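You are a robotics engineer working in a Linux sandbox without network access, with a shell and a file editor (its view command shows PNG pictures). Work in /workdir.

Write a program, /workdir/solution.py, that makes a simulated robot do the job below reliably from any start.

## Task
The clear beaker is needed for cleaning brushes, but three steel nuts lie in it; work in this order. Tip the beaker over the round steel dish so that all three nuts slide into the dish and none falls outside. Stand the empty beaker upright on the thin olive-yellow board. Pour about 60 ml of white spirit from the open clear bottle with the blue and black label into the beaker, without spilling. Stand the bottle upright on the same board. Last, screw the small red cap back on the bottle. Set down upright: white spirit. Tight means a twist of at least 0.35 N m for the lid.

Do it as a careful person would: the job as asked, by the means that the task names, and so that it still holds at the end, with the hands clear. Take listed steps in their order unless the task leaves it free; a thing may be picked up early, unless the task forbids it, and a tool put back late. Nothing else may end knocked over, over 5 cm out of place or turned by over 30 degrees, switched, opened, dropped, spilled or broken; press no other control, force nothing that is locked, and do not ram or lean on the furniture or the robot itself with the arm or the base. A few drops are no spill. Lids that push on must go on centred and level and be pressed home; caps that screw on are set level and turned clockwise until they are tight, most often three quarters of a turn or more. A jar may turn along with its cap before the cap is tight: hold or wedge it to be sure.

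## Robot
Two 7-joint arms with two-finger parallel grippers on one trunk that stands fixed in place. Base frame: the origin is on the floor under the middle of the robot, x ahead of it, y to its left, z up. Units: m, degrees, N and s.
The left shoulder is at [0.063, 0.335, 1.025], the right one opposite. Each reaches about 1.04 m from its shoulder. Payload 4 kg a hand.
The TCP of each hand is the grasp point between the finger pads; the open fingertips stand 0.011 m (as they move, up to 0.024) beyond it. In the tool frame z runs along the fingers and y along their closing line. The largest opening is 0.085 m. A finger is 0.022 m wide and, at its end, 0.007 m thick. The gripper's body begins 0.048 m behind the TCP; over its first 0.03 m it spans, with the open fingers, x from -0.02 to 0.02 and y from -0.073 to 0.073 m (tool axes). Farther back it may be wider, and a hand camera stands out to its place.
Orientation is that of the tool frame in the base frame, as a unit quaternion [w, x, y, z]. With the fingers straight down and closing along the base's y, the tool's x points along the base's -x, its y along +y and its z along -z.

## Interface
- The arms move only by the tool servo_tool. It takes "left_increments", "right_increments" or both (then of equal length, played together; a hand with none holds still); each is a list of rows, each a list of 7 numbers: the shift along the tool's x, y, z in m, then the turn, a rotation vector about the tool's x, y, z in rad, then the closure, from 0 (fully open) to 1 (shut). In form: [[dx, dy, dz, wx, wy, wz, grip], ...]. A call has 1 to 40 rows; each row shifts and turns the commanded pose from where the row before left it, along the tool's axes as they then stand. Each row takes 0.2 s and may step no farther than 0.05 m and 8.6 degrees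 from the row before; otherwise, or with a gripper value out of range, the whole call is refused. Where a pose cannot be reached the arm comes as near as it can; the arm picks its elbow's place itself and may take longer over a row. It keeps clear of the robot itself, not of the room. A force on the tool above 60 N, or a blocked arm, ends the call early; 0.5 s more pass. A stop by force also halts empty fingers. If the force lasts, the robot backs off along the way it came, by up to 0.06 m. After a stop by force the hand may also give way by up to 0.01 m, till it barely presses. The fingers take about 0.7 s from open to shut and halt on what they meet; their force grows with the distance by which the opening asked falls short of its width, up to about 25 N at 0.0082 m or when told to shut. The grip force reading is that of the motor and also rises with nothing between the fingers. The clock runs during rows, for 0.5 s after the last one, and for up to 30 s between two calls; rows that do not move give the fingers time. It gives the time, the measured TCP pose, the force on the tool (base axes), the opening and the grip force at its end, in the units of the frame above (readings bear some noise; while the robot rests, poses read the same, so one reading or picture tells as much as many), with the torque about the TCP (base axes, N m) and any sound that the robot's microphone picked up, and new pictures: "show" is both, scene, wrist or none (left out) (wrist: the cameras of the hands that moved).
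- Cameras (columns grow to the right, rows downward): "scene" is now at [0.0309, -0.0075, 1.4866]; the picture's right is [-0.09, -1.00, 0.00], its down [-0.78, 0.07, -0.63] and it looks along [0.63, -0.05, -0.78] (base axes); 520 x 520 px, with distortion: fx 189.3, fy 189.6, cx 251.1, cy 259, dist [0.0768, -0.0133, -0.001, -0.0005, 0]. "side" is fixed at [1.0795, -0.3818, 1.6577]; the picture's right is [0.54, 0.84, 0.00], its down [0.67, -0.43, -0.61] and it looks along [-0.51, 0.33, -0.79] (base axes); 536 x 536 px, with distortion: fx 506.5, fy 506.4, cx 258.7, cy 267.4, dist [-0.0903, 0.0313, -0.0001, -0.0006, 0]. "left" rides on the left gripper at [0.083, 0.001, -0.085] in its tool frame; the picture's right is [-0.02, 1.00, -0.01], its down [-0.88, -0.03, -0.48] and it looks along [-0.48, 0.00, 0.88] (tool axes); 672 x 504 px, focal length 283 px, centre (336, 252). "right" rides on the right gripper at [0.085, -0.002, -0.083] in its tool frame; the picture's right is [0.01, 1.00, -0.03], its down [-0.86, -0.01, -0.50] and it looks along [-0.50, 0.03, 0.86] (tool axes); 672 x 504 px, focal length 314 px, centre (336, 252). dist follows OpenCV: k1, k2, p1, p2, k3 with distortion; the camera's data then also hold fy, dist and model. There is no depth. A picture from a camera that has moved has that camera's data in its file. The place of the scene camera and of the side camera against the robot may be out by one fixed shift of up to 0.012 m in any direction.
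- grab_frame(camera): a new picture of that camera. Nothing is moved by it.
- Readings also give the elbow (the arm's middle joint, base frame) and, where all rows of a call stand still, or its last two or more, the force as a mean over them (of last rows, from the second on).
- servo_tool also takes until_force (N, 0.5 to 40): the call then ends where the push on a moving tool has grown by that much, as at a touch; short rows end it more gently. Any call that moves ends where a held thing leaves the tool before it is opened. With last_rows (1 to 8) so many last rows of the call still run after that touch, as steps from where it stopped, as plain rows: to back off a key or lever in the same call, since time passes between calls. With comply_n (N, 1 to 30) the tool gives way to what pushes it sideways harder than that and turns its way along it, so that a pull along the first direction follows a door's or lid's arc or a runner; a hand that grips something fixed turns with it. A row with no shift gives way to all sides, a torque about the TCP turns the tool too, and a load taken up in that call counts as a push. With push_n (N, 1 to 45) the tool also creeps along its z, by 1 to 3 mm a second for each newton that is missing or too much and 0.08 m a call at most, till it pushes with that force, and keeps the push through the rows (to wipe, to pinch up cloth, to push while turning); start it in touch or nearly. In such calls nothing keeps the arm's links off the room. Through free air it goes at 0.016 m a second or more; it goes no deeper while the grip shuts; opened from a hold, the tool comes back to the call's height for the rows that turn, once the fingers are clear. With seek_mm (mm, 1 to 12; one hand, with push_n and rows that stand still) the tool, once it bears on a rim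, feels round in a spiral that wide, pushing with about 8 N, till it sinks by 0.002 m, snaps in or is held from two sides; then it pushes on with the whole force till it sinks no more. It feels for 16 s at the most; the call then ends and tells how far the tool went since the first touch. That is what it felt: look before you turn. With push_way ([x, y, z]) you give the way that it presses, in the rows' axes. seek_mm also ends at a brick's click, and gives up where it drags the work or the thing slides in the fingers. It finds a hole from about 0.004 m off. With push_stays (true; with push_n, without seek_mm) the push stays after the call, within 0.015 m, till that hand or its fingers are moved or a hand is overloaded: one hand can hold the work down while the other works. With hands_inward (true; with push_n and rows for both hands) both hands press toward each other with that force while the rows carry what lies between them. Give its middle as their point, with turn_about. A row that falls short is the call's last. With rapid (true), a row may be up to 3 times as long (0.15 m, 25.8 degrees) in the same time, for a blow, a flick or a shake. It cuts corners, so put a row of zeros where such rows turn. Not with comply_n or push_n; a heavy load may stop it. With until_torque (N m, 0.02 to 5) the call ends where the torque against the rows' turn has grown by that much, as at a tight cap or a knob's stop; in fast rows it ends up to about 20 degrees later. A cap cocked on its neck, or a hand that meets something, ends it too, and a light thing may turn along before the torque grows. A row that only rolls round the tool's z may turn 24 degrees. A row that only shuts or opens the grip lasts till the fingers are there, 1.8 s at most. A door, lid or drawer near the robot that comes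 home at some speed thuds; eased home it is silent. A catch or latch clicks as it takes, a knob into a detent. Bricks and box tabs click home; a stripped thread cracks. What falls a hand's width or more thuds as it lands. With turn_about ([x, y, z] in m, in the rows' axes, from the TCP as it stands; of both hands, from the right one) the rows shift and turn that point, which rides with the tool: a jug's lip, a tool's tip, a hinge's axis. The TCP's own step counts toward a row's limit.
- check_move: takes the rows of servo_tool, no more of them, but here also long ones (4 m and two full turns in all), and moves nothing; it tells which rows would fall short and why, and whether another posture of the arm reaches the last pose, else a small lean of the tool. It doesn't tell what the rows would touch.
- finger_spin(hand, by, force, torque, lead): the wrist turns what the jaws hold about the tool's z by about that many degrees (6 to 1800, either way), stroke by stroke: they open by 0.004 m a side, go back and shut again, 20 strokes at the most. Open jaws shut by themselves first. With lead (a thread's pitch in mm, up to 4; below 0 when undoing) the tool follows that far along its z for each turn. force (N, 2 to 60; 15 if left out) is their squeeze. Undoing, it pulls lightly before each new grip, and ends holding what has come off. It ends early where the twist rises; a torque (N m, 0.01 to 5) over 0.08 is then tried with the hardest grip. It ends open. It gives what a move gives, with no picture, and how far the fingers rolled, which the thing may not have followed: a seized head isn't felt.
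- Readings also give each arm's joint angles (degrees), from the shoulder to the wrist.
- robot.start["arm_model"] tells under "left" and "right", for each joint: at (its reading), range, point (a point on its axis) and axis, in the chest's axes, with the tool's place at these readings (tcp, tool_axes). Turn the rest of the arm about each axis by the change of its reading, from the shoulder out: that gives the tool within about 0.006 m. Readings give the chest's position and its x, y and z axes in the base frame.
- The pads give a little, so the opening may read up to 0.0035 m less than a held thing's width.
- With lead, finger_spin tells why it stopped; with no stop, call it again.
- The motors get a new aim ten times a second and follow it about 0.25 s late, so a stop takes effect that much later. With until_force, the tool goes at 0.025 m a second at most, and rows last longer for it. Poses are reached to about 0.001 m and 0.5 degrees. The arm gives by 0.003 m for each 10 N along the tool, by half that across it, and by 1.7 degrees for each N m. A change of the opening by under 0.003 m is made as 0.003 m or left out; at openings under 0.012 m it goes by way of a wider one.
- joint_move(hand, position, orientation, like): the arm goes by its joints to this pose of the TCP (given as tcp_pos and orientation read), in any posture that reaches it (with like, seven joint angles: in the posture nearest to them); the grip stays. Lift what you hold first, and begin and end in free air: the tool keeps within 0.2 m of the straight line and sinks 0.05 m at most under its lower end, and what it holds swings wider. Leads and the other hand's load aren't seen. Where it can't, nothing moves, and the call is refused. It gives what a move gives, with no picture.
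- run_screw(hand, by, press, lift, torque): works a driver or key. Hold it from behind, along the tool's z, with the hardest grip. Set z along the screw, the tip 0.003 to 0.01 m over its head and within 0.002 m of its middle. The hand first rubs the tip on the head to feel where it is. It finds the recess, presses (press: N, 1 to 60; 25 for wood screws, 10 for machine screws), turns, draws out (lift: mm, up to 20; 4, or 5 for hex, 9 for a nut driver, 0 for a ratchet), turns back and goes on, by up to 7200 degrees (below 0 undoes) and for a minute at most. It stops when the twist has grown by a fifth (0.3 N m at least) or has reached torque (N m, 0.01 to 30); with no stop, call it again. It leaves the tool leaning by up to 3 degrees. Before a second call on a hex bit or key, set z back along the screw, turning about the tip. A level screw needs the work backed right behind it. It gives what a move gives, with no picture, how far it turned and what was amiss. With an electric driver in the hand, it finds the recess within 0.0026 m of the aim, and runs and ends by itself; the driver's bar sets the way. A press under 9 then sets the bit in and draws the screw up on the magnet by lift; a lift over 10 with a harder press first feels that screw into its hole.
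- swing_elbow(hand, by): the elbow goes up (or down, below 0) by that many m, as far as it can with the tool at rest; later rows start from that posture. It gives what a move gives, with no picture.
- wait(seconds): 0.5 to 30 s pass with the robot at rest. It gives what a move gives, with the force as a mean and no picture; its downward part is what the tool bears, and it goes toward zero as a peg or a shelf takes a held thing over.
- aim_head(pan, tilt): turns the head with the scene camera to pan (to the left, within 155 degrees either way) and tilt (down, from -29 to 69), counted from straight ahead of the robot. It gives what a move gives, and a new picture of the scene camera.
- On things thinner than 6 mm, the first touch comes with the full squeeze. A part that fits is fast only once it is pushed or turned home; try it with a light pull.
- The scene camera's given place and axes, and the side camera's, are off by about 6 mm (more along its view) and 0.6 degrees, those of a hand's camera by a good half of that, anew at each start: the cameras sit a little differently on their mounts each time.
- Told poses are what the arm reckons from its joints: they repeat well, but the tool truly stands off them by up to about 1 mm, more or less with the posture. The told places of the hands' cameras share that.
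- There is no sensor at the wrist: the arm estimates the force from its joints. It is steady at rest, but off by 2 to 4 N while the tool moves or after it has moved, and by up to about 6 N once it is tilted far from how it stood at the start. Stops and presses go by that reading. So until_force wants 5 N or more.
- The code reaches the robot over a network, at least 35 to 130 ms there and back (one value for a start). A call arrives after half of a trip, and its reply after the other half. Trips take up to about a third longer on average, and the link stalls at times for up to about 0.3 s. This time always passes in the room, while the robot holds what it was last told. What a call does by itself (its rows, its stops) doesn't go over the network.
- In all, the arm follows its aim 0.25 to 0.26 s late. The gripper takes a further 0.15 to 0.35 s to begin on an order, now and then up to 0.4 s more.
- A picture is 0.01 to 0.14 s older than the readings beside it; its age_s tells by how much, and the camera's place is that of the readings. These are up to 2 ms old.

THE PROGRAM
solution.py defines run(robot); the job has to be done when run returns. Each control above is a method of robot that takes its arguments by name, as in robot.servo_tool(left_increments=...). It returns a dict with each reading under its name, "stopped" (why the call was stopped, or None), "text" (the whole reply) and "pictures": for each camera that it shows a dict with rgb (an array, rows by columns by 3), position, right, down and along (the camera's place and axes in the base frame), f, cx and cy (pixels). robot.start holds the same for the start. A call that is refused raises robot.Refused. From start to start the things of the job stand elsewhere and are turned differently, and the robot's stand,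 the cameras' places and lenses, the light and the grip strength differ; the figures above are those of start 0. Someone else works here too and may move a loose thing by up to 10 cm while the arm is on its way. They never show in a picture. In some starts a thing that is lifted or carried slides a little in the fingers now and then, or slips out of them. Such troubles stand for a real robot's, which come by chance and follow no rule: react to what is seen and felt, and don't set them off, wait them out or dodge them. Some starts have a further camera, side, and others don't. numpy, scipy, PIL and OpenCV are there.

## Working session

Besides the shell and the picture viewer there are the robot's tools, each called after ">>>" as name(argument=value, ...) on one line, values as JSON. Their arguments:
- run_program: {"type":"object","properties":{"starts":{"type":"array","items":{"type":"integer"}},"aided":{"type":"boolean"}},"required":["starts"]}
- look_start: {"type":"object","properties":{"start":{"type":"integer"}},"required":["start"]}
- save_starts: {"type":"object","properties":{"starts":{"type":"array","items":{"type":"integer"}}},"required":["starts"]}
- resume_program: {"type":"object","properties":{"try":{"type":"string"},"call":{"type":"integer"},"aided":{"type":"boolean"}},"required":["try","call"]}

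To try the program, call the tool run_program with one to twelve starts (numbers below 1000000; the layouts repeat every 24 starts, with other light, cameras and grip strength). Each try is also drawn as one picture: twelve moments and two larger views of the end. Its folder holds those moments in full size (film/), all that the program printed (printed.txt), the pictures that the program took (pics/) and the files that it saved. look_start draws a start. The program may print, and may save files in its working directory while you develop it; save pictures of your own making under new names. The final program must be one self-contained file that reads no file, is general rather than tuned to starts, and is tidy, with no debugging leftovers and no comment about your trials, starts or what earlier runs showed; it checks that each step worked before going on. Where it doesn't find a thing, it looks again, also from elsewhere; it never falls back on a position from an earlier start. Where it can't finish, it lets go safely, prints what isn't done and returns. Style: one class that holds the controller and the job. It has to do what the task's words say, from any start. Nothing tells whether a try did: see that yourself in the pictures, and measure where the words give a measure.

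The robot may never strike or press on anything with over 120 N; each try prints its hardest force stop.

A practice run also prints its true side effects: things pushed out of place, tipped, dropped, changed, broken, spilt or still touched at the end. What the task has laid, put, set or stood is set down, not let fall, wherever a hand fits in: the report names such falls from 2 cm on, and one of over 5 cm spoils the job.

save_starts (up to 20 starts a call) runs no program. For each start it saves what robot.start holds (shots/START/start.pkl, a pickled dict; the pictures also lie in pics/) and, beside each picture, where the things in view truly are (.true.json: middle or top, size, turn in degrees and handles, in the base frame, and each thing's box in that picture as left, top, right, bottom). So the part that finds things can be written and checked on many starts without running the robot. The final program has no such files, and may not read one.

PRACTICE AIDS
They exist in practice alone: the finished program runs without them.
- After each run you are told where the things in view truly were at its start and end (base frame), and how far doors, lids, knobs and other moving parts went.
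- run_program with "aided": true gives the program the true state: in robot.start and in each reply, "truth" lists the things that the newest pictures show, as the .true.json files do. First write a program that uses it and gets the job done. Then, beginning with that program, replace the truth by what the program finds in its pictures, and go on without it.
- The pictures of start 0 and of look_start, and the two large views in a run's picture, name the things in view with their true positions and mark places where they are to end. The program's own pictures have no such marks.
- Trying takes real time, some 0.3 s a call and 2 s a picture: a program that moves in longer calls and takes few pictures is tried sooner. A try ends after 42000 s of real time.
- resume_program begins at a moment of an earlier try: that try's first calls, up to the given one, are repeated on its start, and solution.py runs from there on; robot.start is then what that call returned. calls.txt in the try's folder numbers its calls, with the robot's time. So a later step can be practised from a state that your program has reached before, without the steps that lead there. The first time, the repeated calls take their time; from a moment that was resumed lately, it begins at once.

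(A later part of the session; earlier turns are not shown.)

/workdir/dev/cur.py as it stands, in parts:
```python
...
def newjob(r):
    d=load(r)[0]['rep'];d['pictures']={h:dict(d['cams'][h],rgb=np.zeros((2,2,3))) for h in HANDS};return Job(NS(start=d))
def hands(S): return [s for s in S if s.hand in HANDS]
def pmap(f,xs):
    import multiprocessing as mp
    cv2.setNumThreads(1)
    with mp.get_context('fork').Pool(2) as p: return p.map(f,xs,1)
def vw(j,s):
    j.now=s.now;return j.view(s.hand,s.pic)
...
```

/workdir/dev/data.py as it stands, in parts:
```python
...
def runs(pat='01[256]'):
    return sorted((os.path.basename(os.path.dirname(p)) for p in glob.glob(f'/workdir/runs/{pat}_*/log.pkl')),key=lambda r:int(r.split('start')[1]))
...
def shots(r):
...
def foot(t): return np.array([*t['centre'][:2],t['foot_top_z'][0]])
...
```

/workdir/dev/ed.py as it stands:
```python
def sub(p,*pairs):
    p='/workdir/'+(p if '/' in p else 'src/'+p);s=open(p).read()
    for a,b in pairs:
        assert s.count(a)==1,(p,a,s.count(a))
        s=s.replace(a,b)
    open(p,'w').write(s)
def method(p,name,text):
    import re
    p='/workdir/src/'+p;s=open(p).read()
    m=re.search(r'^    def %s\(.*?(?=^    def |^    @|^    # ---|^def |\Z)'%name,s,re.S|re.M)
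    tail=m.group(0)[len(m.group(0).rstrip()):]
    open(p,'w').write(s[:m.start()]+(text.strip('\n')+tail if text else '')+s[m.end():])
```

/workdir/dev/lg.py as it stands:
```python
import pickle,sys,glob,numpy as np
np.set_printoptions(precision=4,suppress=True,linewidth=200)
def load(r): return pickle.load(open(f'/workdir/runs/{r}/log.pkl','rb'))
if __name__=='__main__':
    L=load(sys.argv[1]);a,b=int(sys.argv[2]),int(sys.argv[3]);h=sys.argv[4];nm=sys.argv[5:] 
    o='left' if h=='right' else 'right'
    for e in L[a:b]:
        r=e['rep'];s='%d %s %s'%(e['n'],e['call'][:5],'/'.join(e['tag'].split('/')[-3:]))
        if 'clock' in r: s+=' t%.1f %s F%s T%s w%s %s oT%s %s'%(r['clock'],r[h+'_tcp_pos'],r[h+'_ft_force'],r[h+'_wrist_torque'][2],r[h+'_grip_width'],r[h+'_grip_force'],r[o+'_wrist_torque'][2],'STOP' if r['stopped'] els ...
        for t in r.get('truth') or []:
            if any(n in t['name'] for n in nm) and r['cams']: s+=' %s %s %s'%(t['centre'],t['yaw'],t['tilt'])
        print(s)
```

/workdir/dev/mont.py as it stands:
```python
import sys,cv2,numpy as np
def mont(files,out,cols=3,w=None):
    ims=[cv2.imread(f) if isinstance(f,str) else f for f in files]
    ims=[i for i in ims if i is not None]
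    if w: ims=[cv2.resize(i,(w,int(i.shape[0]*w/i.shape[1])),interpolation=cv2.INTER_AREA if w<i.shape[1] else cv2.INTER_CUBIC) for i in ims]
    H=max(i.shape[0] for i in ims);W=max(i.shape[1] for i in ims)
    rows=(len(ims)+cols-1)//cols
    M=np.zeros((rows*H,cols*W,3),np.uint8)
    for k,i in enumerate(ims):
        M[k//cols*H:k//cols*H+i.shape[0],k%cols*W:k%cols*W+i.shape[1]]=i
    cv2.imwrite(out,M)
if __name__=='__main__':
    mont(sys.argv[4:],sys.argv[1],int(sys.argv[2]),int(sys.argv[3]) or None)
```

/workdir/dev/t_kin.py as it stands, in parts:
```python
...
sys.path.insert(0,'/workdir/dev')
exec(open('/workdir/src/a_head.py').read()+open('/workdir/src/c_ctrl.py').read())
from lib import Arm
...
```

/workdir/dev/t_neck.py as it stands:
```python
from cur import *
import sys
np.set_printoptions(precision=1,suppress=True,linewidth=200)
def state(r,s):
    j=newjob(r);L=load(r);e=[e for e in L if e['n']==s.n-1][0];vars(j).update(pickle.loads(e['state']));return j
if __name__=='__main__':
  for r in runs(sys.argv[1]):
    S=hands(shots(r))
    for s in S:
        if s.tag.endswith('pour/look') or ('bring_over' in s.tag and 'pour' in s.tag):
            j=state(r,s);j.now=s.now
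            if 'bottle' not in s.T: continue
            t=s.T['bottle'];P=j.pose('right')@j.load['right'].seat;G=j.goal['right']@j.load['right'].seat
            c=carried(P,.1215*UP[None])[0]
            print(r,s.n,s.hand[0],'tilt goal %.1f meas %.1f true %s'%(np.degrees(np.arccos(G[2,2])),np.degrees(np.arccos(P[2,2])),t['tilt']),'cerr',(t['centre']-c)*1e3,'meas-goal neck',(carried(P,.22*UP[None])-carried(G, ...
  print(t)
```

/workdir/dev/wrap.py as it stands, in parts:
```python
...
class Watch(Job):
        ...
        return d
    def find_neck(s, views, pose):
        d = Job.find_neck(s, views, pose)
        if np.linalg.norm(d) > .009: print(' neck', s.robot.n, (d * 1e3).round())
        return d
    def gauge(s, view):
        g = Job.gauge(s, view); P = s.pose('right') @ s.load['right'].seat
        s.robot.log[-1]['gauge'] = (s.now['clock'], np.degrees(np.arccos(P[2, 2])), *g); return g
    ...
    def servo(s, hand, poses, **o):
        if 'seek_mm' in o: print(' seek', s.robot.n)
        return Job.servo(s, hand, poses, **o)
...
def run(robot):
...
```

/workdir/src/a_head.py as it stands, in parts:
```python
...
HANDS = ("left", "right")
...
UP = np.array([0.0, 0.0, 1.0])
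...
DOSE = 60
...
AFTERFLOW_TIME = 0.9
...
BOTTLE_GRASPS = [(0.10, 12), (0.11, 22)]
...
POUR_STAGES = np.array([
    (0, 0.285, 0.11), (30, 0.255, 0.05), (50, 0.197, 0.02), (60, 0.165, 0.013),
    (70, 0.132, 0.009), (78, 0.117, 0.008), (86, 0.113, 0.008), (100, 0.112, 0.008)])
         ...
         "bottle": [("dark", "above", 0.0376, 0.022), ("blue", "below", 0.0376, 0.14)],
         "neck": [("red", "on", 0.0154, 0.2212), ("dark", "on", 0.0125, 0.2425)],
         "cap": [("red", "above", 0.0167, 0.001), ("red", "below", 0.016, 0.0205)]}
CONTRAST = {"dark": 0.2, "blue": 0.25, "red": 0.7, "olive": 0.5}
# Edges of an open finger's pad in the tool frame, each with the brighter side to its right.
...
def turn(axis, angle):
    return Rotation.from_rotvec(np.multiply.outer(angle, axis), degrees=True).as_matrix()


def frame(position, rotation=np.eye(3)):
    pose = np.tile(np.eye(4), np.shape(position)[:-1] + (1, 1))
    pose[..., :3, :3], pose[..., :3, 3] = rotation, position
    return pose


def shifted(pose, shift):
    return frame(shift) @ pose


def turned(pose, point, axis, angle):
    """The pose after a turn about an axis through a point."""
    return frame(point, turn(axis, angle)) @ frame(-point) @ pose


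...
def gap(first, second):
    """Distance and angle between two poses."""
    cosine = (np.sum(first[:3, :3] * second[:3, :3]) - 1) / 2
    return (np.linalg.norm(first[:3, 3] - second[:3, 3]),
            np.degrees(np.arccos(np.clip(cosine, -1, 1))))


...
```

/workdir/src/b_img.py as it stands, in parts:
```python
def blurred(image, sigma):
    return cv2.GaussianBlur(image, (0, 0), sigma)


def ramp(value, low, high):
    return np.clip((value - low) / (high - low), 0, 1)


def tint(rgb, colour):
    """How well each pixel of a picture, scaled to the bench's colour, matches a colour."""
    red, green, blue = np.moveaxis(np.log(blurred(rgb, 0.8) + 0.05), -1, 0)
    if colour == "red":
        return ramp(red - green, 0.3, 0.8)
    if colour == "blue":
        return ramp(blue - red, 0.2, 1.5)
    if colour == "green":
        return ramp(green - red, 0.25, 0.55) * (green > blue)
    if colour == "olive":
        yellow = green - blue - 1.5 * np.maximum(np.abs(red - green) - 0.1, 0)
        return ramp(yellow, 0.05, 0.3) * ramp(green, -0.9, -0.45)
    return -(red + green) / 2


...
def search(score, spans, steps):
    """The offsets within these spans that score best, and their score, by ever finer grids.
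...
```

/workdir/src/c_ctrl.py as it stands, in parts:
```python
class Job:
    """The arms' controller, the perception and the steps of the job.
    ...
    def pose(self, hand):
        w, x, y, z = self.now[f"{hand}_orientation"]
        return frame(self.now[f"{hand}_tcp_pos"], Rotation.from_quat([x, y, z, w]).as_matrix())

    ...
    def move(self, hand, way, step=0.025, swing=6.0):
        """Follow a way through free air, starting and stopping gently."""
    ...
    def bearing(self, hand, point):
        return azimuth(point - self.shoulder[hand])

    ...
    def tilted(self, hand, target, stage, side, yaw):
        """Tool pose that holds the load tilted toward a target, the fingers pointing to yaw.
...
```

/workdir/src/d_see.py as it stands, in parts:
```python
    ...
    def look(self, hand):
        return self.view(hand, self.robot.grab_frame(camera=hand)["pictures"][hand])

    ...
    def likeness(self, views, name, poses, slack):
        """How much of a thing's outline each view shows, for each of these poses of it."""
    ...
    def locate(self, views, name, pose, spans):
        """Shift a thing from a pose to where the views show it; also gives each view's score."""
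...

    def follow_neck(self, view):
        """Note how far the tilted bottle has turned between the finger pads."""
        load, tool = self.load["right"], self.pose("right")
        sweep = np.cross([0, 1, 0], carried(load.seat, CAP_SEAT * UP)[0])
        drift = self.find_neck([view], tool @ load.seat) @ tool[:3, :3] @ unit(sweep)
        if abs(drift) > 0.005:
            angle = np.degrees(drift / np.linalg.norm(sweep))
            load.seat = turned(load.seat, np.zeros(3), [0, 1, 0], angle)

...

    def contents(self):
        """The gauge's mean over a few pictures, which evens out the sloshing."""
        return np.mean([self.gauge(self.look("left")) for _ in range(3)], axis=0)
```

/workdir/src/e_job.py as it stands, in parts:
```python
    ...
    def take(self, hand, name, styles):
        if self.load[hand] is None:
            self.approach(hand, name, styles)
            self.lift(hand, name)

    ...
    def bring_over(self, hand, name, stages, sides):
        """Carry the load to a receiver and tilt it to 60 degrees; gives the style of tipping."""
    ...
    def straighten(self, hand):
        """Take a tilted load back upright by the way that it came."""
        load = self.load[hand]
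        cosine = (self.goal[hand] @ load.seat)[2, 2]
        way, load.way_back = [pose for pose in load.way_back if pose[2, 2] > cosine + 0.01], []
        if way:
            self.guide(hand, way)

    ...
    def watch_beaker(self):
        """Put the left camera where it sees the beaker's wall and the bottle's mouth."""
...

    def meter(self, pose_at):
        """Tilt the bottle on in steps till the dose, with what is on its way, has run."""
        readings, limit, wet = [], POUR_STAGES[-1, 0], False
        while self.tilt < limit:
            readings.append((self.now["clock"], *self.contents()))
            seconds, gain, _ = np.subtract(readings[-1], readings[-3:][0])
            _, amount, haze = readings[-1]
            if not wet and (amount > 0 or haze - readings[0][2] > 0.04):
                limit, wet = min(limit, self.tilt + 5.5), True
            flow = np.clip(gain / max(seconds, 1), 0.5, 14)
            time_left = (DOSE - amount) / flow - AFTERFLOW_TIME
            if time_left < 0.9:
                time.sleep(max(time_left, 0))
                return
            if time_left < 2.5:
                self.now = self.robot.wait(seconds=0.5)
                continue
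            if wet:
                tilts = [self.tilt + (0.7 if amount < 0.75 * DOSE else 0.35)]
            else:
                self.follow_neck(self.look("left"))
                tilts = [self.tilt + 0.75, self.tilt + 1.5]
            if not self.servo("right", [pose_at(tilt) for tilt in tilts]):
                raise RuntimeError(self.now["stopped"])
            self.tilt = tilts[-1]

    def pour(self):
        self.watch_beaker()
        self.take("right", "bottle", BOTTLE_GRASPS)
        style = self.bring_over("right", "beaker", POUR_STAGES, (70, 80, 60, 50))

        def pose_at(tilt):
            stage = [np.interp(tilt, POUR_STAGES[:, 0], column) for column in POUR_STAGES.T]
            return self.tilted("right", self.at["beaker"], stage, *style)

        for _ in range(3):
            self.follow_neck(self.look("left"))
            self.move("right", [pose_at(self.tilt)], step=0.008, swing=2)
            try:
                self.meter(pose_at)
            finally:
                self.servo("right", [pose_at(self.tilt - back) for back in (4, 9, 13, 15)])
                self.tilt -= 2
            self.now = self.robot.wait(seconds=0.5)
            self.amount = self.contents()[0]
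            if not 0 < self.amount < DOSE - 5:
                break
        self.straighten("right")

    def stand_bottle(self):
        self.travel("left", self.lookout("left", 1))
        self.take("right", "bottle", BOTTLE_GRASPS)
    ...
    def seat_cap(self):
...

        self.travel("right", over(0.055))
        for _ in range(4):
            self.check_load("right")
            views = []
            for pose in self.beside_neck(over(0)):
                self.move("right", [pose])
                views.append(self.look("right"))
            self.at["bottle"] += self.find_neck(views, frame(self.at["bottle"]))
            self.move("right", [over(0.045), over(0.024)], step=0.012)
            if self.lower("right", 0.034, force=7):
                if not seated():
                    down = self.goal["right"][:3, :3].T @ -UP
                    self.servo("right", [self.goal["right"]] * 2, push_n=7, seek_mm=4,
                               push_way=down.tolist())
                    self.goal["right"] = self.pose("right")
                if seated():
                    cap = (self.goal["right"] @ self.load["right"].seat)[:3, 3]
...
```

View /tmp/a.png

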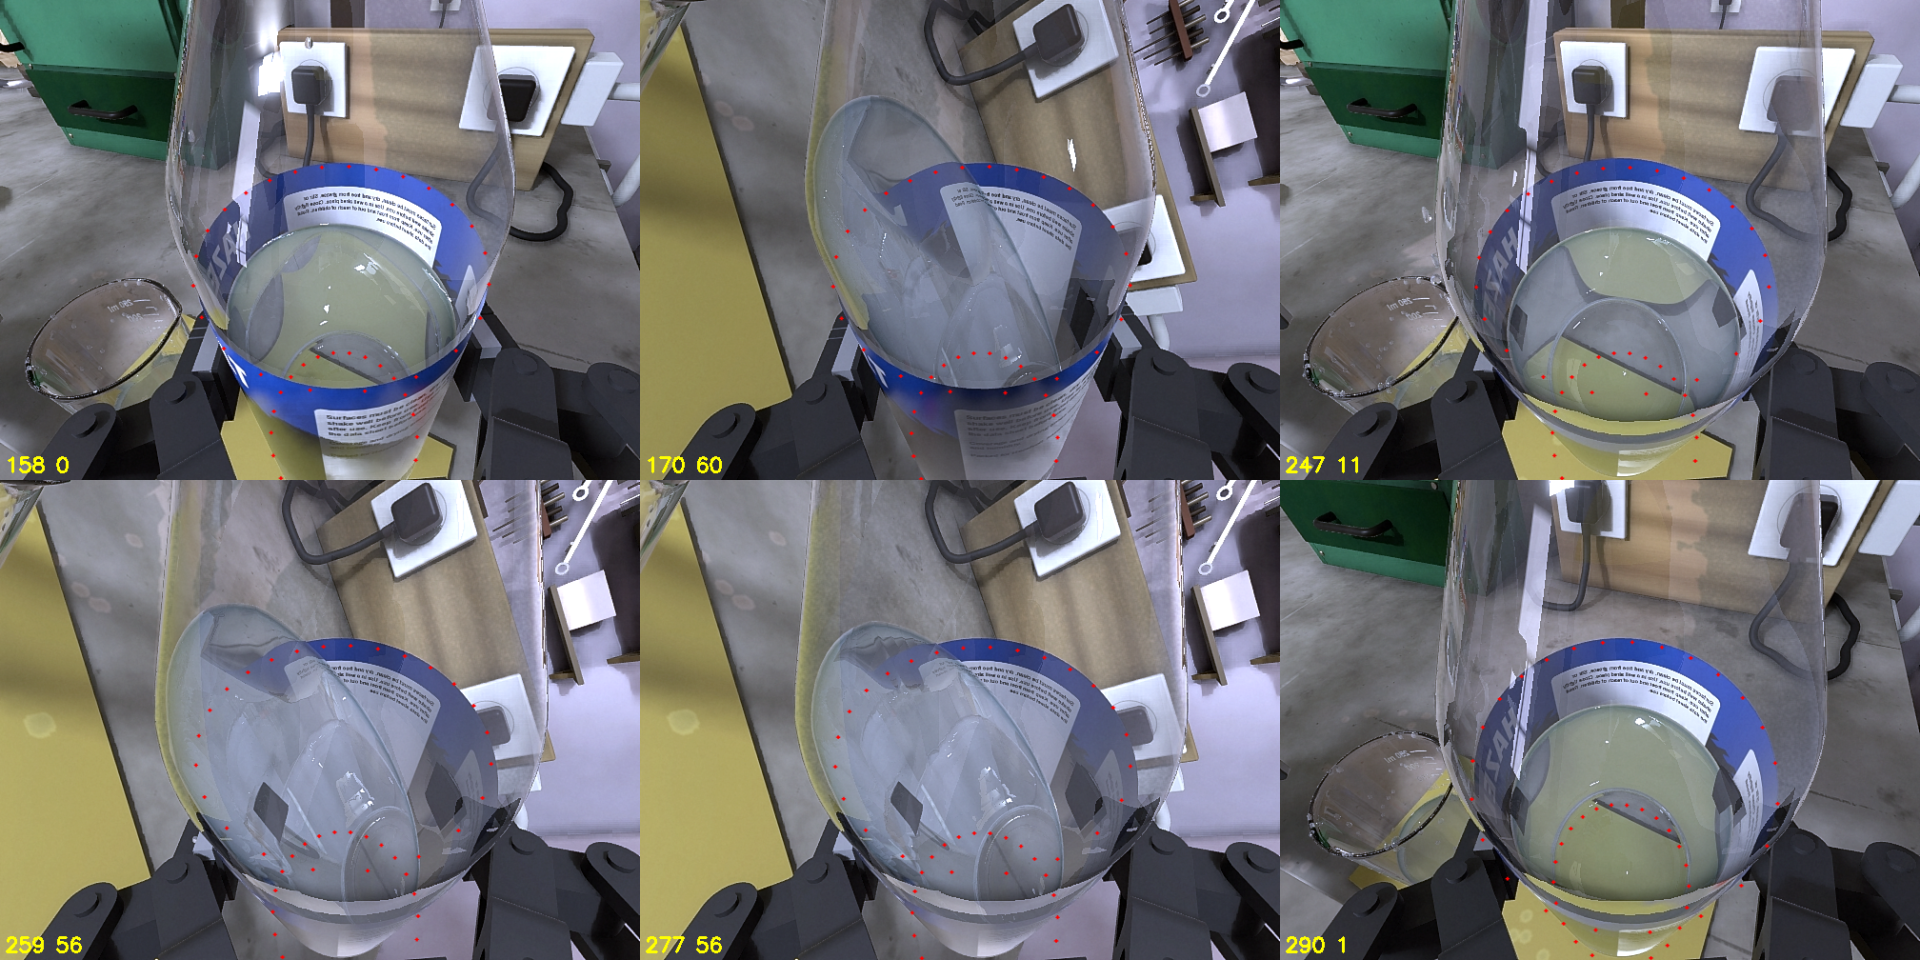

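```bash
cd /workdir/dev && cat ed.py && cat > t_nk3.py <<'E'
from cur import *
import sys
np.set_printoptions(precision=2,suppress=True,linewidth=200)
_t=tint
def tint(rgb,colour):
    if colour=='pink':
        red,green,blue=np.moveaxis(np.log(blurred(rgb,0.8)+0.05),-1,0)
        return ramp(red-green,0,0.8)
    return _t(rgb,colour)
import cur;cur.tint=tint
CONTRAST['pink']=.35
def swing(j,view,name):
    seat=j.load['right'].seat;tool=j.pose('right')
    def score(off,coarse):
        poses=tool@frame(np.outer(off[:,1],[0,1,0]),turn([0,1,0],off[:,0]))@seat@frame(np.outer(off[:,2],UP))
        return j.likeness([view],name,poses,0.002*coarse+0.0003)[0]
    return search(score,[24,0.016,0],[2,0.004,0.004])
def one(r):
    L=load(r);ST={e['n']:e.get('state') for e in L};j=newjob(r);out=[]
    S=[s for s in hands(shots(r)) if s.hand=='left' and (s.tag.endswith('pour/look') or 'meter' in s.tag)]
    for s in [s for k,s in enumerate(S) if k+1==len(S) or S[k+1].n!=s.n+1]:
        vars(j).update(pickle.loads(ST[s.n-1]));v=vw(j,s);t=s.T.get('bottle')
        j.outline['neck2']=[('pink',*j.outline['neck'][0][1:]),j.outline['neck'][1]]
        j.outline['neck3']=j.outline['neck2'][:1]
        row=[s.n]
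        for nm in('neck','neck2','neck3'):
            t0=time.process_time();o,sc=swing(j,v,nm);row+=[o[0],o[1]*1e3,o[2]*1e3,sc]
        out.append(row+[time.process_time()-t0])
    return r,np.array(out)
if __name__=='__main__':
    R=pmap(one,runs('02[67]')+runs('031'));pickle.dump(R,open('/tmp/nk.pkl','wb'))
    for r,a in R:
        if len(a): print(r,len(a),*['| ang %.1f..%.1f y %.0f..%.0f min %.2f'%(a[:,k].min(),a[:,k].max(),a[:,k+1].min(),a[:,k+1].max(),a[:,k+3].min()) for k in(1,5,9)],'%.2f'%a[:,-1].mean())
E
time python t_nk3.py
```

```text
def sub(p,*pairs):
    p='/workdir/'+(p if '/' in p else 'src/'+p);s=open(p).read()
    for a,b in pairs:
        assert s.count(a)==1,(p,a,s.count(a))
        s=s.replace(a,b)
    open(p,'w').write(s)
def method(p,name,text):
    import re
    p='/workdir/src/'+p;s=open(p).read()
    m=re.search(r'^    def %s\(.*?(?=^    def |^    @|^    # ---|^def |\Z)'%name,s,re.S|re.M)
    tail=m.group(0)[len(m.group(0).rstrip()):]
    open(p,'w').write(s[:m.start()]+(text.strip('\n')+tail if text else '')+s[m.end():])
026_start97 21 | ang -28.4..18.7 y -15..12 min 0.13 | ang -0.4..0.0 y -1..0 min 0.29 | ang -0.6..0.1 y -2..2 min 0.39 0.01
026_start98 15 | ang -0.8..1.6 y -2..1 min 0.29 | ang -0.7..0.5 y -2..1 min 0.40 | ang -0.9..0.9 y -2..1 min 0.55 0.01
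026_start99 17 | ang -0.8..1.0 y -3..1 min 0.30 | ang -0.7..1.0 y -3..0 min 0.39 | ang -1.3..0.2 y -1..1 min 0.49 0.01
027_start100 15 | ang -0.3..0.6 y -1..1 min 0.30 | ang -0.4..0.5 y -1..1 min 0.42 | ang -0.9..0.3 y -1..2 min 0.58 0.01
027_start101 21 | ang -0.8..0.0 y -3..-1 min 0.21 | ang -1.0..-0.1 y -3..-1 min 0.34 | ang -1.2..-0.6 y -3..-1 min 0.49 0.01
026_start102 21 | ang -2.0..1.7 y -3..2 min 0.31 | ang -1.3..1.7 y -3..1 min 0.38 | ang -1.3..-0.3 y -1..2 min 0.48 0.01
026_start103 16 | ang -1.2..0.8 y -1..1 min 0.33 | ang -0.7..0.7 y -1..1 min 0.37 | ang -0.3..1.0 y -1..1 min 0.48 0.01
026_start104 26 | ang -1.1..0.7 y -1..1 min 0.27 | ang -1.3..0.5 y -2..1 min 0.39 | ang -0.6..1.1 y -3..1 min 0.61 0.01
026_start105 16 | ang -1.5..2.2 y -3..2 min 0.29 | ang -1.4..0.4 y -1..0 min 0.35 | ang -0.8..0.8 y -2..2 min 0.47 0.01
026_start106 21 | ang -22.2..-0.1 y -4..2 min 0.14 | ang -1.0..0.0 y -4..1 min 0.28 | ang -0.7..-0.2 y -1..3 min 0.42 0.01
026_start108 22 | ang -0.3..9.2 y -16..2 min 0.10 | ang -0.5..0.1 y -0..1 min 0.31 | ang -0.4..0.0 y 0..3 min 0.51 0.01
026_start109 16 | ang -0.5..0.9 y -1..2 min 0.31 | ang -0.9..0.7 y -3..1 min 0.44 | ang -0.9..0.3 y -1..1 min 0.55 0.01
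027_start110 17 | ang -0.5..1.9 y -4..0 min 0.21 | ang -0.5..0.3 y -2..0 min 0.34 | ang -1.1..-0.4 y -1..2 min 0.47 0.01
027_start111 20 | ang -0.5..1.2 y -3..-0 min 0.23 | ang -0.5..1.1 y -3..-0 min 0.30 | ang -3.5..1.2 y -1..6 min 0.38 0.01
027_start112 22 | ang -1.5..0.8 y -1..2 min 0.31 | ang -1.2..0.5 y -1..2 min 0.43 | ang -1.0..1.0 y -2..2 min 0.51 0.01
027_start113 17 | ang -2.6..3.6 y -7..-0 min 0.32 | ang -2.5..3.2 y -6..0 min 0.39 | ang -2.3..1.8 y -2..2 min 0.47 0.01
027_start115 19 | ang -2.3..1.0 y -2..3 min 0.24 | ang -2.4..0.6 y -0..2 min 0.35 | ang -1.7..0.2 y -0..2 min 0.47 0.01
027_start116 17 | ang -3.0..0.8 y -1..4 min 0.31 | ang -2.4..0.2 y -0..4 min 0.39 | ang -2.9..-0.4 y 1..7 min 0.47 0.01
027_start117 16 | ang -0.3..1.1 y -4..-1 min 0.30 | ang -0.4..1.0 y -3..-1 min 0.40 | ang -2.9..0.2 y -2..2 min 0.45 0.01
027_start118 19 | ang -1.5..1.7 y -4..0 min 0.29 | ang -1.5..1.8 y -2..0 min 0.34 | ang -4.6..-0.2 y 0..3 min 0.42 0.01
027_start119 19 | ang -0.9..0.6 y -3..2 min 0.22 | ang -1.3..0.3 y -4..1 min 0.30 | ang -1.4..-0.6 y 0..2 min 0.46 0.01
031_start203 15 | ang -0.5..1.5 y -4..0 min 0.33 | ang -1.4..1.7 y -4..0 min 0.37 | ang -4.6..-1.0 y -0..3 min 0.39 0.01
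031_start206 23 | ang -0.7..1.0 y -3..0 min 0.17 | ang -1.1..0.0 y -2..0 min 0.30 | ang -1.3..-0.4 y -1..0 min 0.54 0.01
031_start207 23 | ang -1.6..1.2 y -3..1 min 0.26 | ang -1.4..0.4 y -2..1 min 0.36 | ang -2.6..0.3 y -1..5 min 0.44 0.01
031_start219 28 | ang -2.0..1.8 y -5..-1 min 0.31 | ang -3.5..1.7 y -3..1 min 0.39 | ang -4.3..0.3 y -2..2 min 0.47 0.01
031_start221 23 | ang -0.6..0.6 y -3..-1 min 0.22 | ang -0.6..0.0 y -3..1 min 0.35 | ang -1.0..-0.3 y -1..3 min 0.51 0.01
031_start222 17 | ang -2.9..1.9 y -3..2 min 0.29 | ang -1.7..1.2 y -3..2 min 0.37 | ang -2.5..0.5 y -1..3 min 0.47 0.01
031_start232 22 | ang -1.5..2.2 y -4..1 min 0.24 | ang -1.3..0.5 y -3..1 min 0.38 | ang -1.2..-0.5 y -0..1 min 0.49 0.01
031_start236 22 | ang -1.2..0.1 y -1..1 min 0.40 | ang -0.9..0.8 y -2..1 min 0.48 | ang -0.2..1.5 y -3..-0 min 0.52 0.01
031_start240 17 | ang -0.3..0.6 y -3..0 min 0.32 | ang -0.5..0.5 y -3..0 min 0.43 | ang -0.6..0.2 y -2..0 min 0.58 0.01
031_start241 37 | ang -26.8..20.9 y -19..16 min 0.10 | ang -24.6..14.3 y -2..8 min 0.21 | ang -0.7..10.4 y -3..4 min 0.35 0.01
031_start255 17 | ang -2.0..1.0 y -1..2 min 0.30 | ang -1.8..0.6 y -1..2 min 0.35 | ang -1.1..0.3 y -0..3 min 0.47 0.01
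031_start258 20 | ang -1.3..1.1 y -2..2 min 0.31 | ang -1.0..0.8 y -1..2 min 0.37 | ang -1.1..0.7 y -0..3 min 0.48 0.01
real	0m29.542s
user	0m53.534s
sys	0m2.440s
```

```bash
cd /workdir/dev && cat > t_nk4.py <<'E'
from t_nk3 import *
def swing2(j,view,name,w):
    seat=j.load['right'].seat;tool=j.pose('right')
    def score(off,coarse):
        poses=tool@frame(np.outer(off[:,1],[0,1,0]),turn([0,1,0],off[:,0]))@seat@frame(np.outer(off[:,2],UP))
        return j.likeness([view],name,poses,0.002*coarse+0.0003)[0]-w*np.abs(off[:,2])
    return search(score,[24,0.012,0],[2,0.004,0.004])
def one(r):
    L=load(r);ST={e['n']:e.get('state') for e in L};j=newjob(r);out=[]
    S=[s for s in hands(shots(r)) if s.hand=='left' and (s.tag.endswith('pour/look') or 'meter' in s.tag)]
    for s in [s for k,s in enumerate(S) if k+1==len(S) or S[k+1].n!=s.n+1]:
        vars(j).update(pickle.loads(ST[s.n-1]));v=vw(j,s)
        j.outline['c']=[('pink',*j.outline['neck'][0][1:])]
        row=[s.n]
        for w in(0,8,20):
            o,sc=swing2(j,v,'c',w);row+=[o[0],o[1]*1e3,o[2]*1e3,sc]
        j.load['right'].seat=shifted(j.load['right'].seat,np.array([0,.05,0]));a=swing2(j,v,'c',8)[1]
        j.load['right'].seat=shifted(j.load['right'].seat,np.array([0,-.1,0]));b=swing2(j,v,'c',8)[1]
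        out.append(row+[a,b])
    return r,np.array(out)
def seat(r):
    L=load(r);ST={e['n']:e.get('state') for e in L};j=newjob(r)
    S=[s for s in hands(shots(r)) if s.tag.endswith('seat_cap/look')][:2]
    if len(S)<2 or 'bottle' not in S[1].T: return [np.nan]*8
    vars(j).update(pickle.loads(ST[S[1].n-1]));V=[vw(j,s) for s in S];out=[]
    j.outline['neck2']=[('pink',*j.outline['neck'][0][1:]),j.outline['neck'][1]]
    for nm in('neck','neck2'):
        p,sc=j.locate(V,nm,frame(j.at['bottle']),(.016,.016));out+=[*((p-foot(S[1].T['bottle']))*1e3),sc.max()]
    return out
if __name__=='__main__':
    RR=runs('02[67]')+runs('031')
    R=pmap(one,RR);a=np.vstack([a for r,a in R if len(a) and '241' not in r]);q=[0,1,50,99,100]
    for k in(1,5,9): print('ang',np.percentile(a[:,k],q),'z',np.percentile(a[:,k+2],q),'sc',np.percentile(a[:,k+3],q))
    print('absent',np.percentile(a[:,13:],q))
    print(dict(R)['031_start241'][:,[0,5,8]].T)
    E=np.array(pmap(seat,RR))
    for k in(0,4): print('mean',np.nanmean(E[:,k:k+3],0),'sd',np.nanstd(E[:,k:k+3],0),'max',np.nanmax(np.hypot(E[:,k],E[:,k+1])),'minscore',np.nanmin(E[:,k+3]))
    print('diff',np.nanmax(np.abs(E[:,:3]-E[:,4:7]),0))
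E
time python t_nk4.py
```

```text
ang [-4.58 -3.46 -0.56  0.99  1.76] z [-8.96 -8.96 -3.78  5.65  7.53] sc [0.38 0.41 0.56 0.71 0.72]
ang [-3.13 -2.68 -0.18  0.91  2.03] z [-8.96 -7.51 -1.78  2.35  3.68] sc [0.34 0.39 0.54 0.68 0.71]
ang [-2.3  -1.99  0.12  1.1   2.03] z [-4.21 -3.39 -0.02  0.94  2.12] sc [0.33 0.36 0.52 0.67 0.71]
absent [0.   0.   0.02 0.07 0.13]
[[ 83.    88.    93.    98.   103.   108.   113.   118.   123.   128.   132.   136.   140.   144.   148.   154.   172.   176.   180.   184.   188.   192.   196.   200.   204.   208.   212.   216.
  220.   224.   228.   232.   236.   243.   261.   279.   283.  ]
 [ -0.55  -0.57  -0.38  -0.53  -0.6   -0.6   -0.5   -0.34  -0.41  -0.33  -0.52  -0.37  -0.57  -0.35  -0.41  -0.57  -0.6    9.4    9.52   9.4    9.4    9.4    9.4    9.59   9.4    9.4    9.32   9.4
    9.4    9.48   9.48   9.48   9.52   9.37   9.92   9.64  -0.79]
 [  0.49   0.32   0.29   0.32   0.32   0.36   0.4    0.64   0.69   0.55   0.4    0.4    0.38   0.38   0.38   0.33   0.48   0.44   0.43   0.44   0.42   0.43   0.45   0.44   0.43   0.44   0.45   0.45
    0.42   0.42   0.39   0.41   0.39   0.45   0.52   0.53   0.4 ]]
mean [-0.27 -0.23 -1.99] sd [0.46 0.72 0.93] max 2.025558890649538 minscore 0.14682118594646454
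mean [-0.31 -0.14 -3.69] sd [0.46 0.76 1.59] max 2.0274746962359553 minscore 0.26849013566970825
diff [0.89 1.26 4.42]
real	0m28.103s
user	0m52.846s
sys	0m1.758s
```

```bash
cd /workdir/dev && cp -r ../src /workdir/dev/src_031 && python - <<'E'
from ed import *
sub('a_head.py',
('''         "neck": [("red", "on", 0.0154, 0.2212), ("dark", "on", 0.0125, 0.2425)],
''','''         "collar": [("pink", "on", 0.0154, 0.2212)],
         "neck": [("red", "on", 0.0154, 0.2212), ("dark", "on", 0.0125, 0.2425)],
'''),
('"red": 0.7, "olive"','"red": 0.7, "pink": 0.35, "olive"'))
sub('b_img.py',('''    if colour == "blue":
''','''    if colour == "pink":
        return ramp(red - green, 0, 0.8)
    if colour == "blue":
'''))
method('d_see.py','find_neck','''
    def find_neck(self, views):
        """Take the standing bottle's place from its neck."""
        place, scores = self.locate(views, "neck", frame(self.at["bottle"]), (0.016, 0.016))
        if scores.max() < 0.06:
            raise LookupError("the bottle's neck is not in sight")
        self.at["bottle"] = place
''')
method('d_see.py','follow_neck','''
    def pivot(self, view):
        """The angle by which the tilted bottle has turned between the finger pads, if it has."""
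        def score(offsets, coarse):
            angle, across, along = offsets.T
            poses = (self.pose("right") @ frame(np.outer(across, [0, 1, 0]), turn([0, 1, 0], angle))
                     @ self.load["right"].seat @ frame(np.outer(along, UP)))
            seen = self.likeness([view], "collar", poses, 0.002 * coarse + 0.0003)[0]
            return seen - 20 * np.abs(along)

        (angle, _, _), seen = search(score, [24, 0.012, 0], [2, 0.004, 0.004])
        if seen < 0.18:
            raise LookupError("the bottle's collar is not in sight")
        return angle if abs(angle) > 3.5 else 0.0
''')
method('d_see.py','contents','''
    def contents(self):
        """The gauge's mean over a few views, which evens out the sloshing, and the last view."""
        views = [self.look("left") for _ in range(3)]
        return *np.mean([self.gauge(view) for view in views], axis=0), views[-1]
''')
sub('e_job.py',
('''            self.at["bottle"] += self.find_neck(views, frame(self.at["bottle"]))
''','''            self.find_neck(views)
'''))
method('e_job.py','meter','''
    def meter(self, pose_at):
        """Tilt the bottle on in steps till the dose, with what is on its way, has run.

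        Tells whether it got that far; it breaks off if the bottle turns in the fingers.
        """
        readings, limit, wet = [], POUR_STAGES[-1, 0], False
        while self.tilt < limit:
            amount, haze, view = self.contents()
            if self.pivot(view):
                return False
            readings.append((self.now["clock"], amount, haze))
            if not wet and (amount > 0 or haze - readings[0][2] > 0.04):
                limit, wet = min(limit, self.tilt + 5.5), True
            seconds, gain, _ = np.subtract(readings[-1], readings[-3:][0])
            flow = np.clip(gain / max(seconds, 1), 0.5, 14)
            time_left = (DOSE - amount) / flow - AFTERFLOW_TIME
            if time_left < 0.9:
                time.sleep(max(time_left, 0))
                break
            if time_left < 2.5:
                self.now = self.robot.wait(seconds=0.5)
                continue
            steps = (0.7, 1.4) if not wet else (0.7,) if amount < 0.75 * DOSE else (0.35,)
            if not self.servo("right", [pose_at(self.tilt + step) for step in steps]):
                raise RuntimeError(self.now["stopped"])
            self.tilt += steps[-1]
        return True
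''')
method('e_job.py','pour','''
    def pour(self):
        def pose_at(tilt):
            stage = [np.interp(tilt, POUR_STAGES[:, 0], column) for column in POUR_STAGES.T]
            return self.tilted("right", self.at["beaker"], stage, *style)

        self.watch_beaker()
        self.take("right", "bottle", BOTTLE_GRASPS)
        style = self.bring_over("right", "beaker", POUR_STAGES, (70, 80, 60, 50))
        load, metered = self.load["right"], False
        for _ in range(4):
            load.seat = turned(load.seat, np.zeros(3), [0, 1, 0], self.pivot(self.look("left")))
            if self.amount > DOSE - 5 or metered and not self.amount:
                break
            way = [pose_at(max(self.tilt - 13, 60)), pose_at(self.tilt)]
            self.move("right", way, step=0.008, swing=2)
            try:
                metered = self.meter(pose_at)
            finally:
                self.servo("right", [pose_at(self.tilt - back) for back in (4, 9, 13, 15)])
                self.tilt -= 2
            self.now = self.robot.wait(seconds=0.5)
            self.amount = self.contents()[0]
        self.straighten("right")
''')
sub('dev/wrap.py',('''    def find_neck(s, views, pose):
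        d = Job.find_neck(s, views, pose)
        if np.linalg.norm(d) > .009: print(' neck', s.robot.n, (d * 1e3).round())
        return d
''','''    def pivot(s, view):
        d = Job.pivot(s, view)
        if d: print(' pivot', s.robot.n, round(d, 1))
        return d
'''))
E
cat build.sh; ls; cat x_flip.py | head -30
```

```text
#!/bin/sh
# usage: build.sh [extra files appended]
cd /workdir && cat src/*.py "$@" > solution.py && python3 -c "import solution"
build.sh
cur.py
data.py
dry.py
e1.py
e2.py
e3.py
e4.py
e5.py
e6.py
e7.py
ed.py
geo.py
lg.py
lib.py
m1.py
mont.py
src_031
state.py
summ.py
summ2.py
t10.py
t2.py
t3.py
t4.py
t5.py
t6.py
t7.py
t8.py
t9.py
t_back.py
t_brd.py
t_c2.py
t_cal.py
t_cap.py
t_col.py
t_dim.py
t_dish.py
t_ext.py
t_fing.py
t_g.py
t_gb.py
t_gc.py
t_glob.py
t_gn.py
t_gv.py
t_hand.py
t_kin.py
t_lie.py
t_neck.py
t_neck2.py
t_neck3.py
t_neck4.py
t_nk2.py
t_nk3.py
t_nk4.py
t_nut.py
t_ol.py
t_q.py
t_spot.py
t_sv.py
t_tip.py
t_trk.py
t_two.py
wrap.py
wrap_stub.py
x1.py
x_both.py
x_drop.py
x_flip.py
x_mis.py
x_sq.py
def main(job):
    job.survey()
    def rep():
        t = job.robot.T['lid']; P = job.cap_pose
        print('lie', P[:3, 2].round(1), 'true', t['tilt'], t['yaw'], 'err', ((carried(P, .011 * UP)[0] - t['centre']) * 1e3).round(), job.dbg[0], job.dbg[1].sum(1).round(2))
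    rep()
    for k in range(4):
        if k < 2: job.cap_pose = job.cap_pose @ frame(.022 * UP, turn([0, 1, 0], 180))
        job.topple_cap(); rep()
```

```bash
cd /workdir/dev && cat > x_piv.py <<'E'
class Piv(Watch):
    first = True
    def watch_beaker(s): pass
    def bring_over(s, hand, name, stages, sides):
        best = None
        for side, skew in product(sides, range(-50, 51, 10)):
            style = side, s.bearing(hand, s.at[name]) + skew
            stage = [np.interp(s.tilt, stages[:, 0], c) for c in stages.T]
            g = gap(s.tilted(hand, s.at[name], stage, *style), s.goal[hand])[1]
            if best is None or g < best[0]: best = g, style
        print('style', best); return best[1]
    def pivot(s, view):
        if s.first: return 0.0
        return Watch.pivot(s, view)
    def move(s, *a, **k):
        if s.first: s.first = False; return
        Watch.move(s, *a, **k)
    def survey(s): pass
    empty_beaker = stand_beaker = survey
KIND = Piv
def main(job):
    vars(job).update(pickle.loads(STATE)); job.run()
E
python - <<'E'
from lg import load
e=[e for e in load('031_start241') if e['n']==173][0]
open('/tmp/st.py','w').write('STATE = %r\n'%e['state'])
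E
cd .. && dev/build.sh dev/wrap.py /tmp/st.py dev/x_piv.py && sed -n 170,176p runs/031_start241/calls.txt | cut -c1-100
```

```text
170 192.9 s grab_frame
171 193.0 s grab_frame
172 193.1 s grab_frame
173 196.7 s servo_tool
174 196.8 s grab_frame
175 196.9 s grab_frame
176 196.9 s grab_frame
```

```bash
cd /workdir && ls runs | tail -3 && grep -c "class Piv" solution.py && grep -n "def pivot" solution.py && python3 -c "import solution"
```

```text
031_start241
031_start255
031_start258
1
807:    def pivot(self, view):
1377:    def pivot(s, view):
1411:    def pivot(s, view):
```

>>> resume_program(try="031_start241", call=173, aided=true)

```text
start 241: the program ran to its end; ended at 197 s after 0 calls; force stops 0; side effects: white spirit tipped; white spirit is still touched; picture: runs/032_start241/film.png
truly, at the start (base frame, m): lab beaker middle [0.733, -0.012, 0.814], turned 149.0 degrees; steel parts dish middle [0.603, 0.489, 0.788], turned 120.0 degrees; steel nut middle [0.724, 0.003, 0.774], turned 149.0 degrees; painted hardboard offcut middle [0.621, -0.056, 0.769], turned 0.0 degrees; white spirit bottle middle [0.841, -0.162, 0.888], turned -161.0 degrees
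truly, at the end (base frame, m): lab beaker middle [0.617, 0.006, 0.818], turned 134.0 degrees; steel parts dish middle [0.603, 0.489, 0.788], turned 120.0 degrees; steel nut middle [0.559, 0.506, 0.784], turned 42.0 degrees; steel nut middle [0.567, 0.477, 0.789], turned 85.0 degrees; painted hardboard offcut middle [0.621, -0.056, 0.769], turned 0.0 degrees; white spirit bottle middle [0.702, -0.095, 0.879], turned -121.0 degrees; lid middle [0.655, -0.219, 0.778], turned -122.0 degrees; extractor plug middle [0.982, -0.142, 0.882], turned -84.0 degrees; drill plug middle [0.96, 0.077, 0.882], turned -84.0 degrees; extractor cord middle [1.016, -0.068, 0.779]; extractor fan middle [0.957, 0.206, 0.967], turned to 0.0 degrees (shut 0.0, open 360.0); extractor switch middle [0.867, 0.258, 1.056], turned to -0.0 degrees (shut 0.0, open 50.0)
truly, parts that move: extractor switch turns from 0 (shut) to 50 (open) degrees: -0 at the start, -0 to -0 on the way, -0 at the end; filter door turns from 0 (shut) to 110 (open) degrees: 0 at the start, 0 to 0 on the way, 0 at the end; extractor fan turns from 0 (shut) to 360 (open) degrees: 0 at the start, 0 to 0 on the way, 0 at the end; dust drawer slides from 0 (shut) to 90 (open) mm: 0 at the start, 0 to 0 on the way, 0 at the end
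Traceback (most recent call last):
  File "solution.py", line 1394, in run
    job = spy.job = KIND(spy); main(job)
                    ~~~~^^^^^
  File "solution.py", line 254, in __init__
    self.first_views = [self.view(hand, robot.start["pictures"][hand]) for hand in HANDS]
                                        ~~~~~~~~~~~~~~~~~~~~~~~^^^^^^
KeyError: 'left'
calls 0 clock 196.7 real 0
```

```bash
cd /workdir && python3 - <<'E'
import sys;sys.path.insert(0,'dev')
from ed import *
sub('dev/x_piv.py',("    first = True\n","""    first = True
    def __init__(s, robot):
        robot.start = dict(robot.start, pictures={h: robot.grab_frame(camera=h)['pictures'][h] for h in HANDS})
        Watch.__init__(s, robot)
"""))
E
dev/build.sh dev/wrap.py /tmp/st.py dev/x_piv.py
```

```text
(no output)
```

>>> resume_program(try="031_start241", call=173, aided=true)

```text
start 241: the program ran to its end; ended at 241 s after 45 calls; force stops 0; side effects: none; picture: runs/033_start241/film.png
truly, at the start (base frame, m): lab beaker middle [0.733, -0.012, 0.814], turned 149.0 degrees; steel parts dish middle [0.603, 0.489, 0.788], turned 120.0 degrees; steel nut middle [0.724, 0.003, 0.774], turned 149.0 degrees; painted hardboard offcut middle [0.621, -0.056, 0.769], turned 0.0 degrees; white spirit bottle middle [0.841, -0.162, 0.888], turned -161.0 degrees
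truly, at the end (base frame, m): lab beaker middle [0.617, 0.006, 0.818], turned 134.0 degrees; steel parts dish middle [0.603, 0.489, 0.788], turned 120.0 degrees; steel nut middle [0.559, 0.506, 0.784], turned 42.0 degrees; steel nut middle [0.575, 0.491, 0.784], turned -146.0 degrees; steel nut middle [0.567, 0.477, 0.789], turned 85.0 degrees; painted hardboard offcut middle [0.621, -0.056, 0.769], turned 0.0 degrees; white spirit bottle middle [0.841, -0.163, 0.888], turned -160.0 degrees; lid middle [0.655, -0.219, 0.778], turned -122.0 degrees; extractor plug middle [0.982, -0.142, 0.882], turned -84.0 degrees; drill plug middle [0.96, 0.077, 0.882], turned -84.0 degrees; extractor cord middle [1.016, -0.068, 0.779]; extractor switch middle [0.867, 0.258, 1.056], turned to -0.0 degrees (shut 0.0, open 50.0); filter door middle [0.87, 0.378, 0.968], turned to 0.0 degrees (shut 0.0, open 110.0); extractor fan middle [0.957, 0.206, 0.967], turned to 0.0 degrees (shut 0.0, open 360.0)
truly, parts that move: extractor fan turns from 0 (shut) to 360 (open) degrees: 0 at the start, 0 to 0 on the way, 0 at the end; extractor switch turns from 0 (shut) to 50 (open) degrees: -0 at the start, -0 to -0 on the way, -0 at the end; filter door turns from 0 (shut) to 110 (open) degrees: 0 at the start, 0 to 0 on the way, 0 at the end
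style (np.float64(0.0), (70, np.float64(31.377459555676513)))
Could not pour 60 ml of white spirit: 'collar'
style (np.float64(80.30043862823916), (80, np.float64(11.377459555676513)))
Could not pour 60 ml of white spirit: 'collar'
style (np.float64(80.30043862823916), (80, np.float64(11.377459555676513)))
Could not pour 60 ml of white spirit: 'collar'
style (np.float64(80.30043862823916), (80, np.float64(11.377459555676513)))
Could not pour 60 ml of white spirit: 'collar'
style (np.float64(80.30043862823916), (80, np.float64(11.377459555676513)))
Could not pour 60 ml of white spirit: 'collar'
style (np.float64(80.30043862823916), (80, np.float64(11.377459555676513)))
Could not pour 60 ml of white spirit: 'collar'
style (np.float64(80.30043862823916), (80, np.float64(11.377459555676513)))
Could not pour 60 ml of white spirit: 'collar'
The beaker holds about 46 ml.
Not done: pour 60 ml of white spirit; stand the bottle on the board; screw the cap on; check the result
calls 45 clock 241.0 real 934
```

```bash
cd /workdir && python3 - <<'E'
import sys;sys.path.insert(0,'dev')
from ed import *
sub('dev/x_piv.py',("    vars(job).update(pickle.loads(STATE)); job.run()","    o = job.outline; vars(job).update(pickle.loads(STATE)); job.outline.update(o); job.run()"))
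E
dev/build.sh dev/wrap.py /tmp/st.py dev/x_piv.py; cd dev; python - <<'E'
from t_neck import *
r='031_start241'
for s in hands(shots(r)):
    if s.n in(154,174):
        j=state(r,s);j.outline.update(newjob(r).outline);print(j.pivot(vw(j,s)))
E
```

```text
0.0
9.169038206000002
```

>>> resume_program(try="031_start241", call=173, aided=true)

```text
start 241: the program ran to its end; ended at 370 s after 140 calls; force stops 0; side effects: none; picture: runs/034_start241/film.png
truly, at the start (base frame, m): lab beaker middle [0.733, -0.012, 0.814], turned 149.0 degrees; steel parts dish middle [0.603, 0.489, 0.788], turned 120.0 degrees; steel nut middle [0.724, 0.003, 0.774], turned 149.0 degrees; painted hardboard offcut middle [0.621, -0.056, 0.769], turned 0.0 degrees; white spirit bottle middle [0.841, -0.162, 0.888], turned -161.0 degrees
truly, at the end (base frame, m): lab beaker middle [0.617, 0.006, 0.818], turned 134.0 degrees; steel parts dish middle [0.603, 0.489, 0.788], turned 120.0 degrees; steel nut middle [0.559, 0.506, 0.784], turned 42.0 degrees; steel nut middle [0.575, 0.491, 0.784], turned -146.0 degrees; steel nut middle [0.567, 0.477, 0.789], turned 85.0 degrees; painted hardboard offcut middle [0.621, -0.056, 0.769], turned 0.0 degrees; white spirit bottle middle [0.622, -0.121, 0.892], turned 161.0 degrees; lid middle [0.622, -0.121, 1.006], turned -78.0 degrees; extractor switch middle [0.867, 0.258, 1.056], turned to -0.0 degrees (shut 0.0, open 50.0); filter door middle [0.87, 0.378, 0.968], turned to 0.0 degrees (shut 0.0, open 110.0)
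truly, parts that move: extractor fan turns from 0 (shut) to 360 (open) degrees: 0 at the start, 0 to 0 on the way, 0 at the end; extractor switch turns from 0 (shut) to 50 (open) degrees: -0 at the start, -0 to -0 on the way, -0 at the end; filter door turns from 0 (shut) to 110 (open) degrees: 0 at the start, 0 to 0 on the way, 0 at the end
style (np.float64(0.0), (70, np.float64(31.377459555676513)))
The beaker holds about 62 ml.
The job is done.
calls 140 clock 370.0 real 3425
```

```bash
cd /workdir/dev; cat ../runs/034_start241/printed.txt; python - <<'E'
from t_neck import *
r='034_start241'
S=[s for s in hands(shots(r)) if s.hand=='left' and 'pour' in s.tag]
print(' '.join('%d:%s/%s'%(s.n,s.T['bottle']['yaw'],s.T['bottle']['tilt']) for s in S[::3]))
L=load(r);print(' '.join('%d:%.0f/%.0f'%(e['n'],e['gauge'][1],e['gauge'][2]) for e in L if 'gauge' in e))
A=[]
for s in S[1::3]:
    im=cv2.imread(s.file)[90:410,240:440];cv2.putText(im,str(s.n),(5,20),0,.7,(0,255,0),2);A.append(cv2.convertScaleAbs(im,alpha=1.5))
mont(A,'/tmp/a.png',7,220)
E
```

```text
style (np.float64(0.0), (70, np.float64(31.377459555676513)))
The beaker holds about 62 ml.
The job is done.
calls 140 clock 370.0 real 3425
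3:-134.0/82 6:-134.0/82 10:-135.0/83 14:-134.0/83 18:-134.0/83 23:-133.0/68 27:-134.0/81 31:-134.0/81 35:-135.0/82 39:-135.0/82 43:-135.0/83 47:-135.0/83 51:-134.0/83 55:-135.0/84 60:-133.0/69
6:82/47 10:83/47 14:83/48 18:83/58 23:69/54 28:82/54 32:82/54 36:82/55 40:82/54 44:83/56 48:83/56 52:84/49 56:84/62 61:69/62
```

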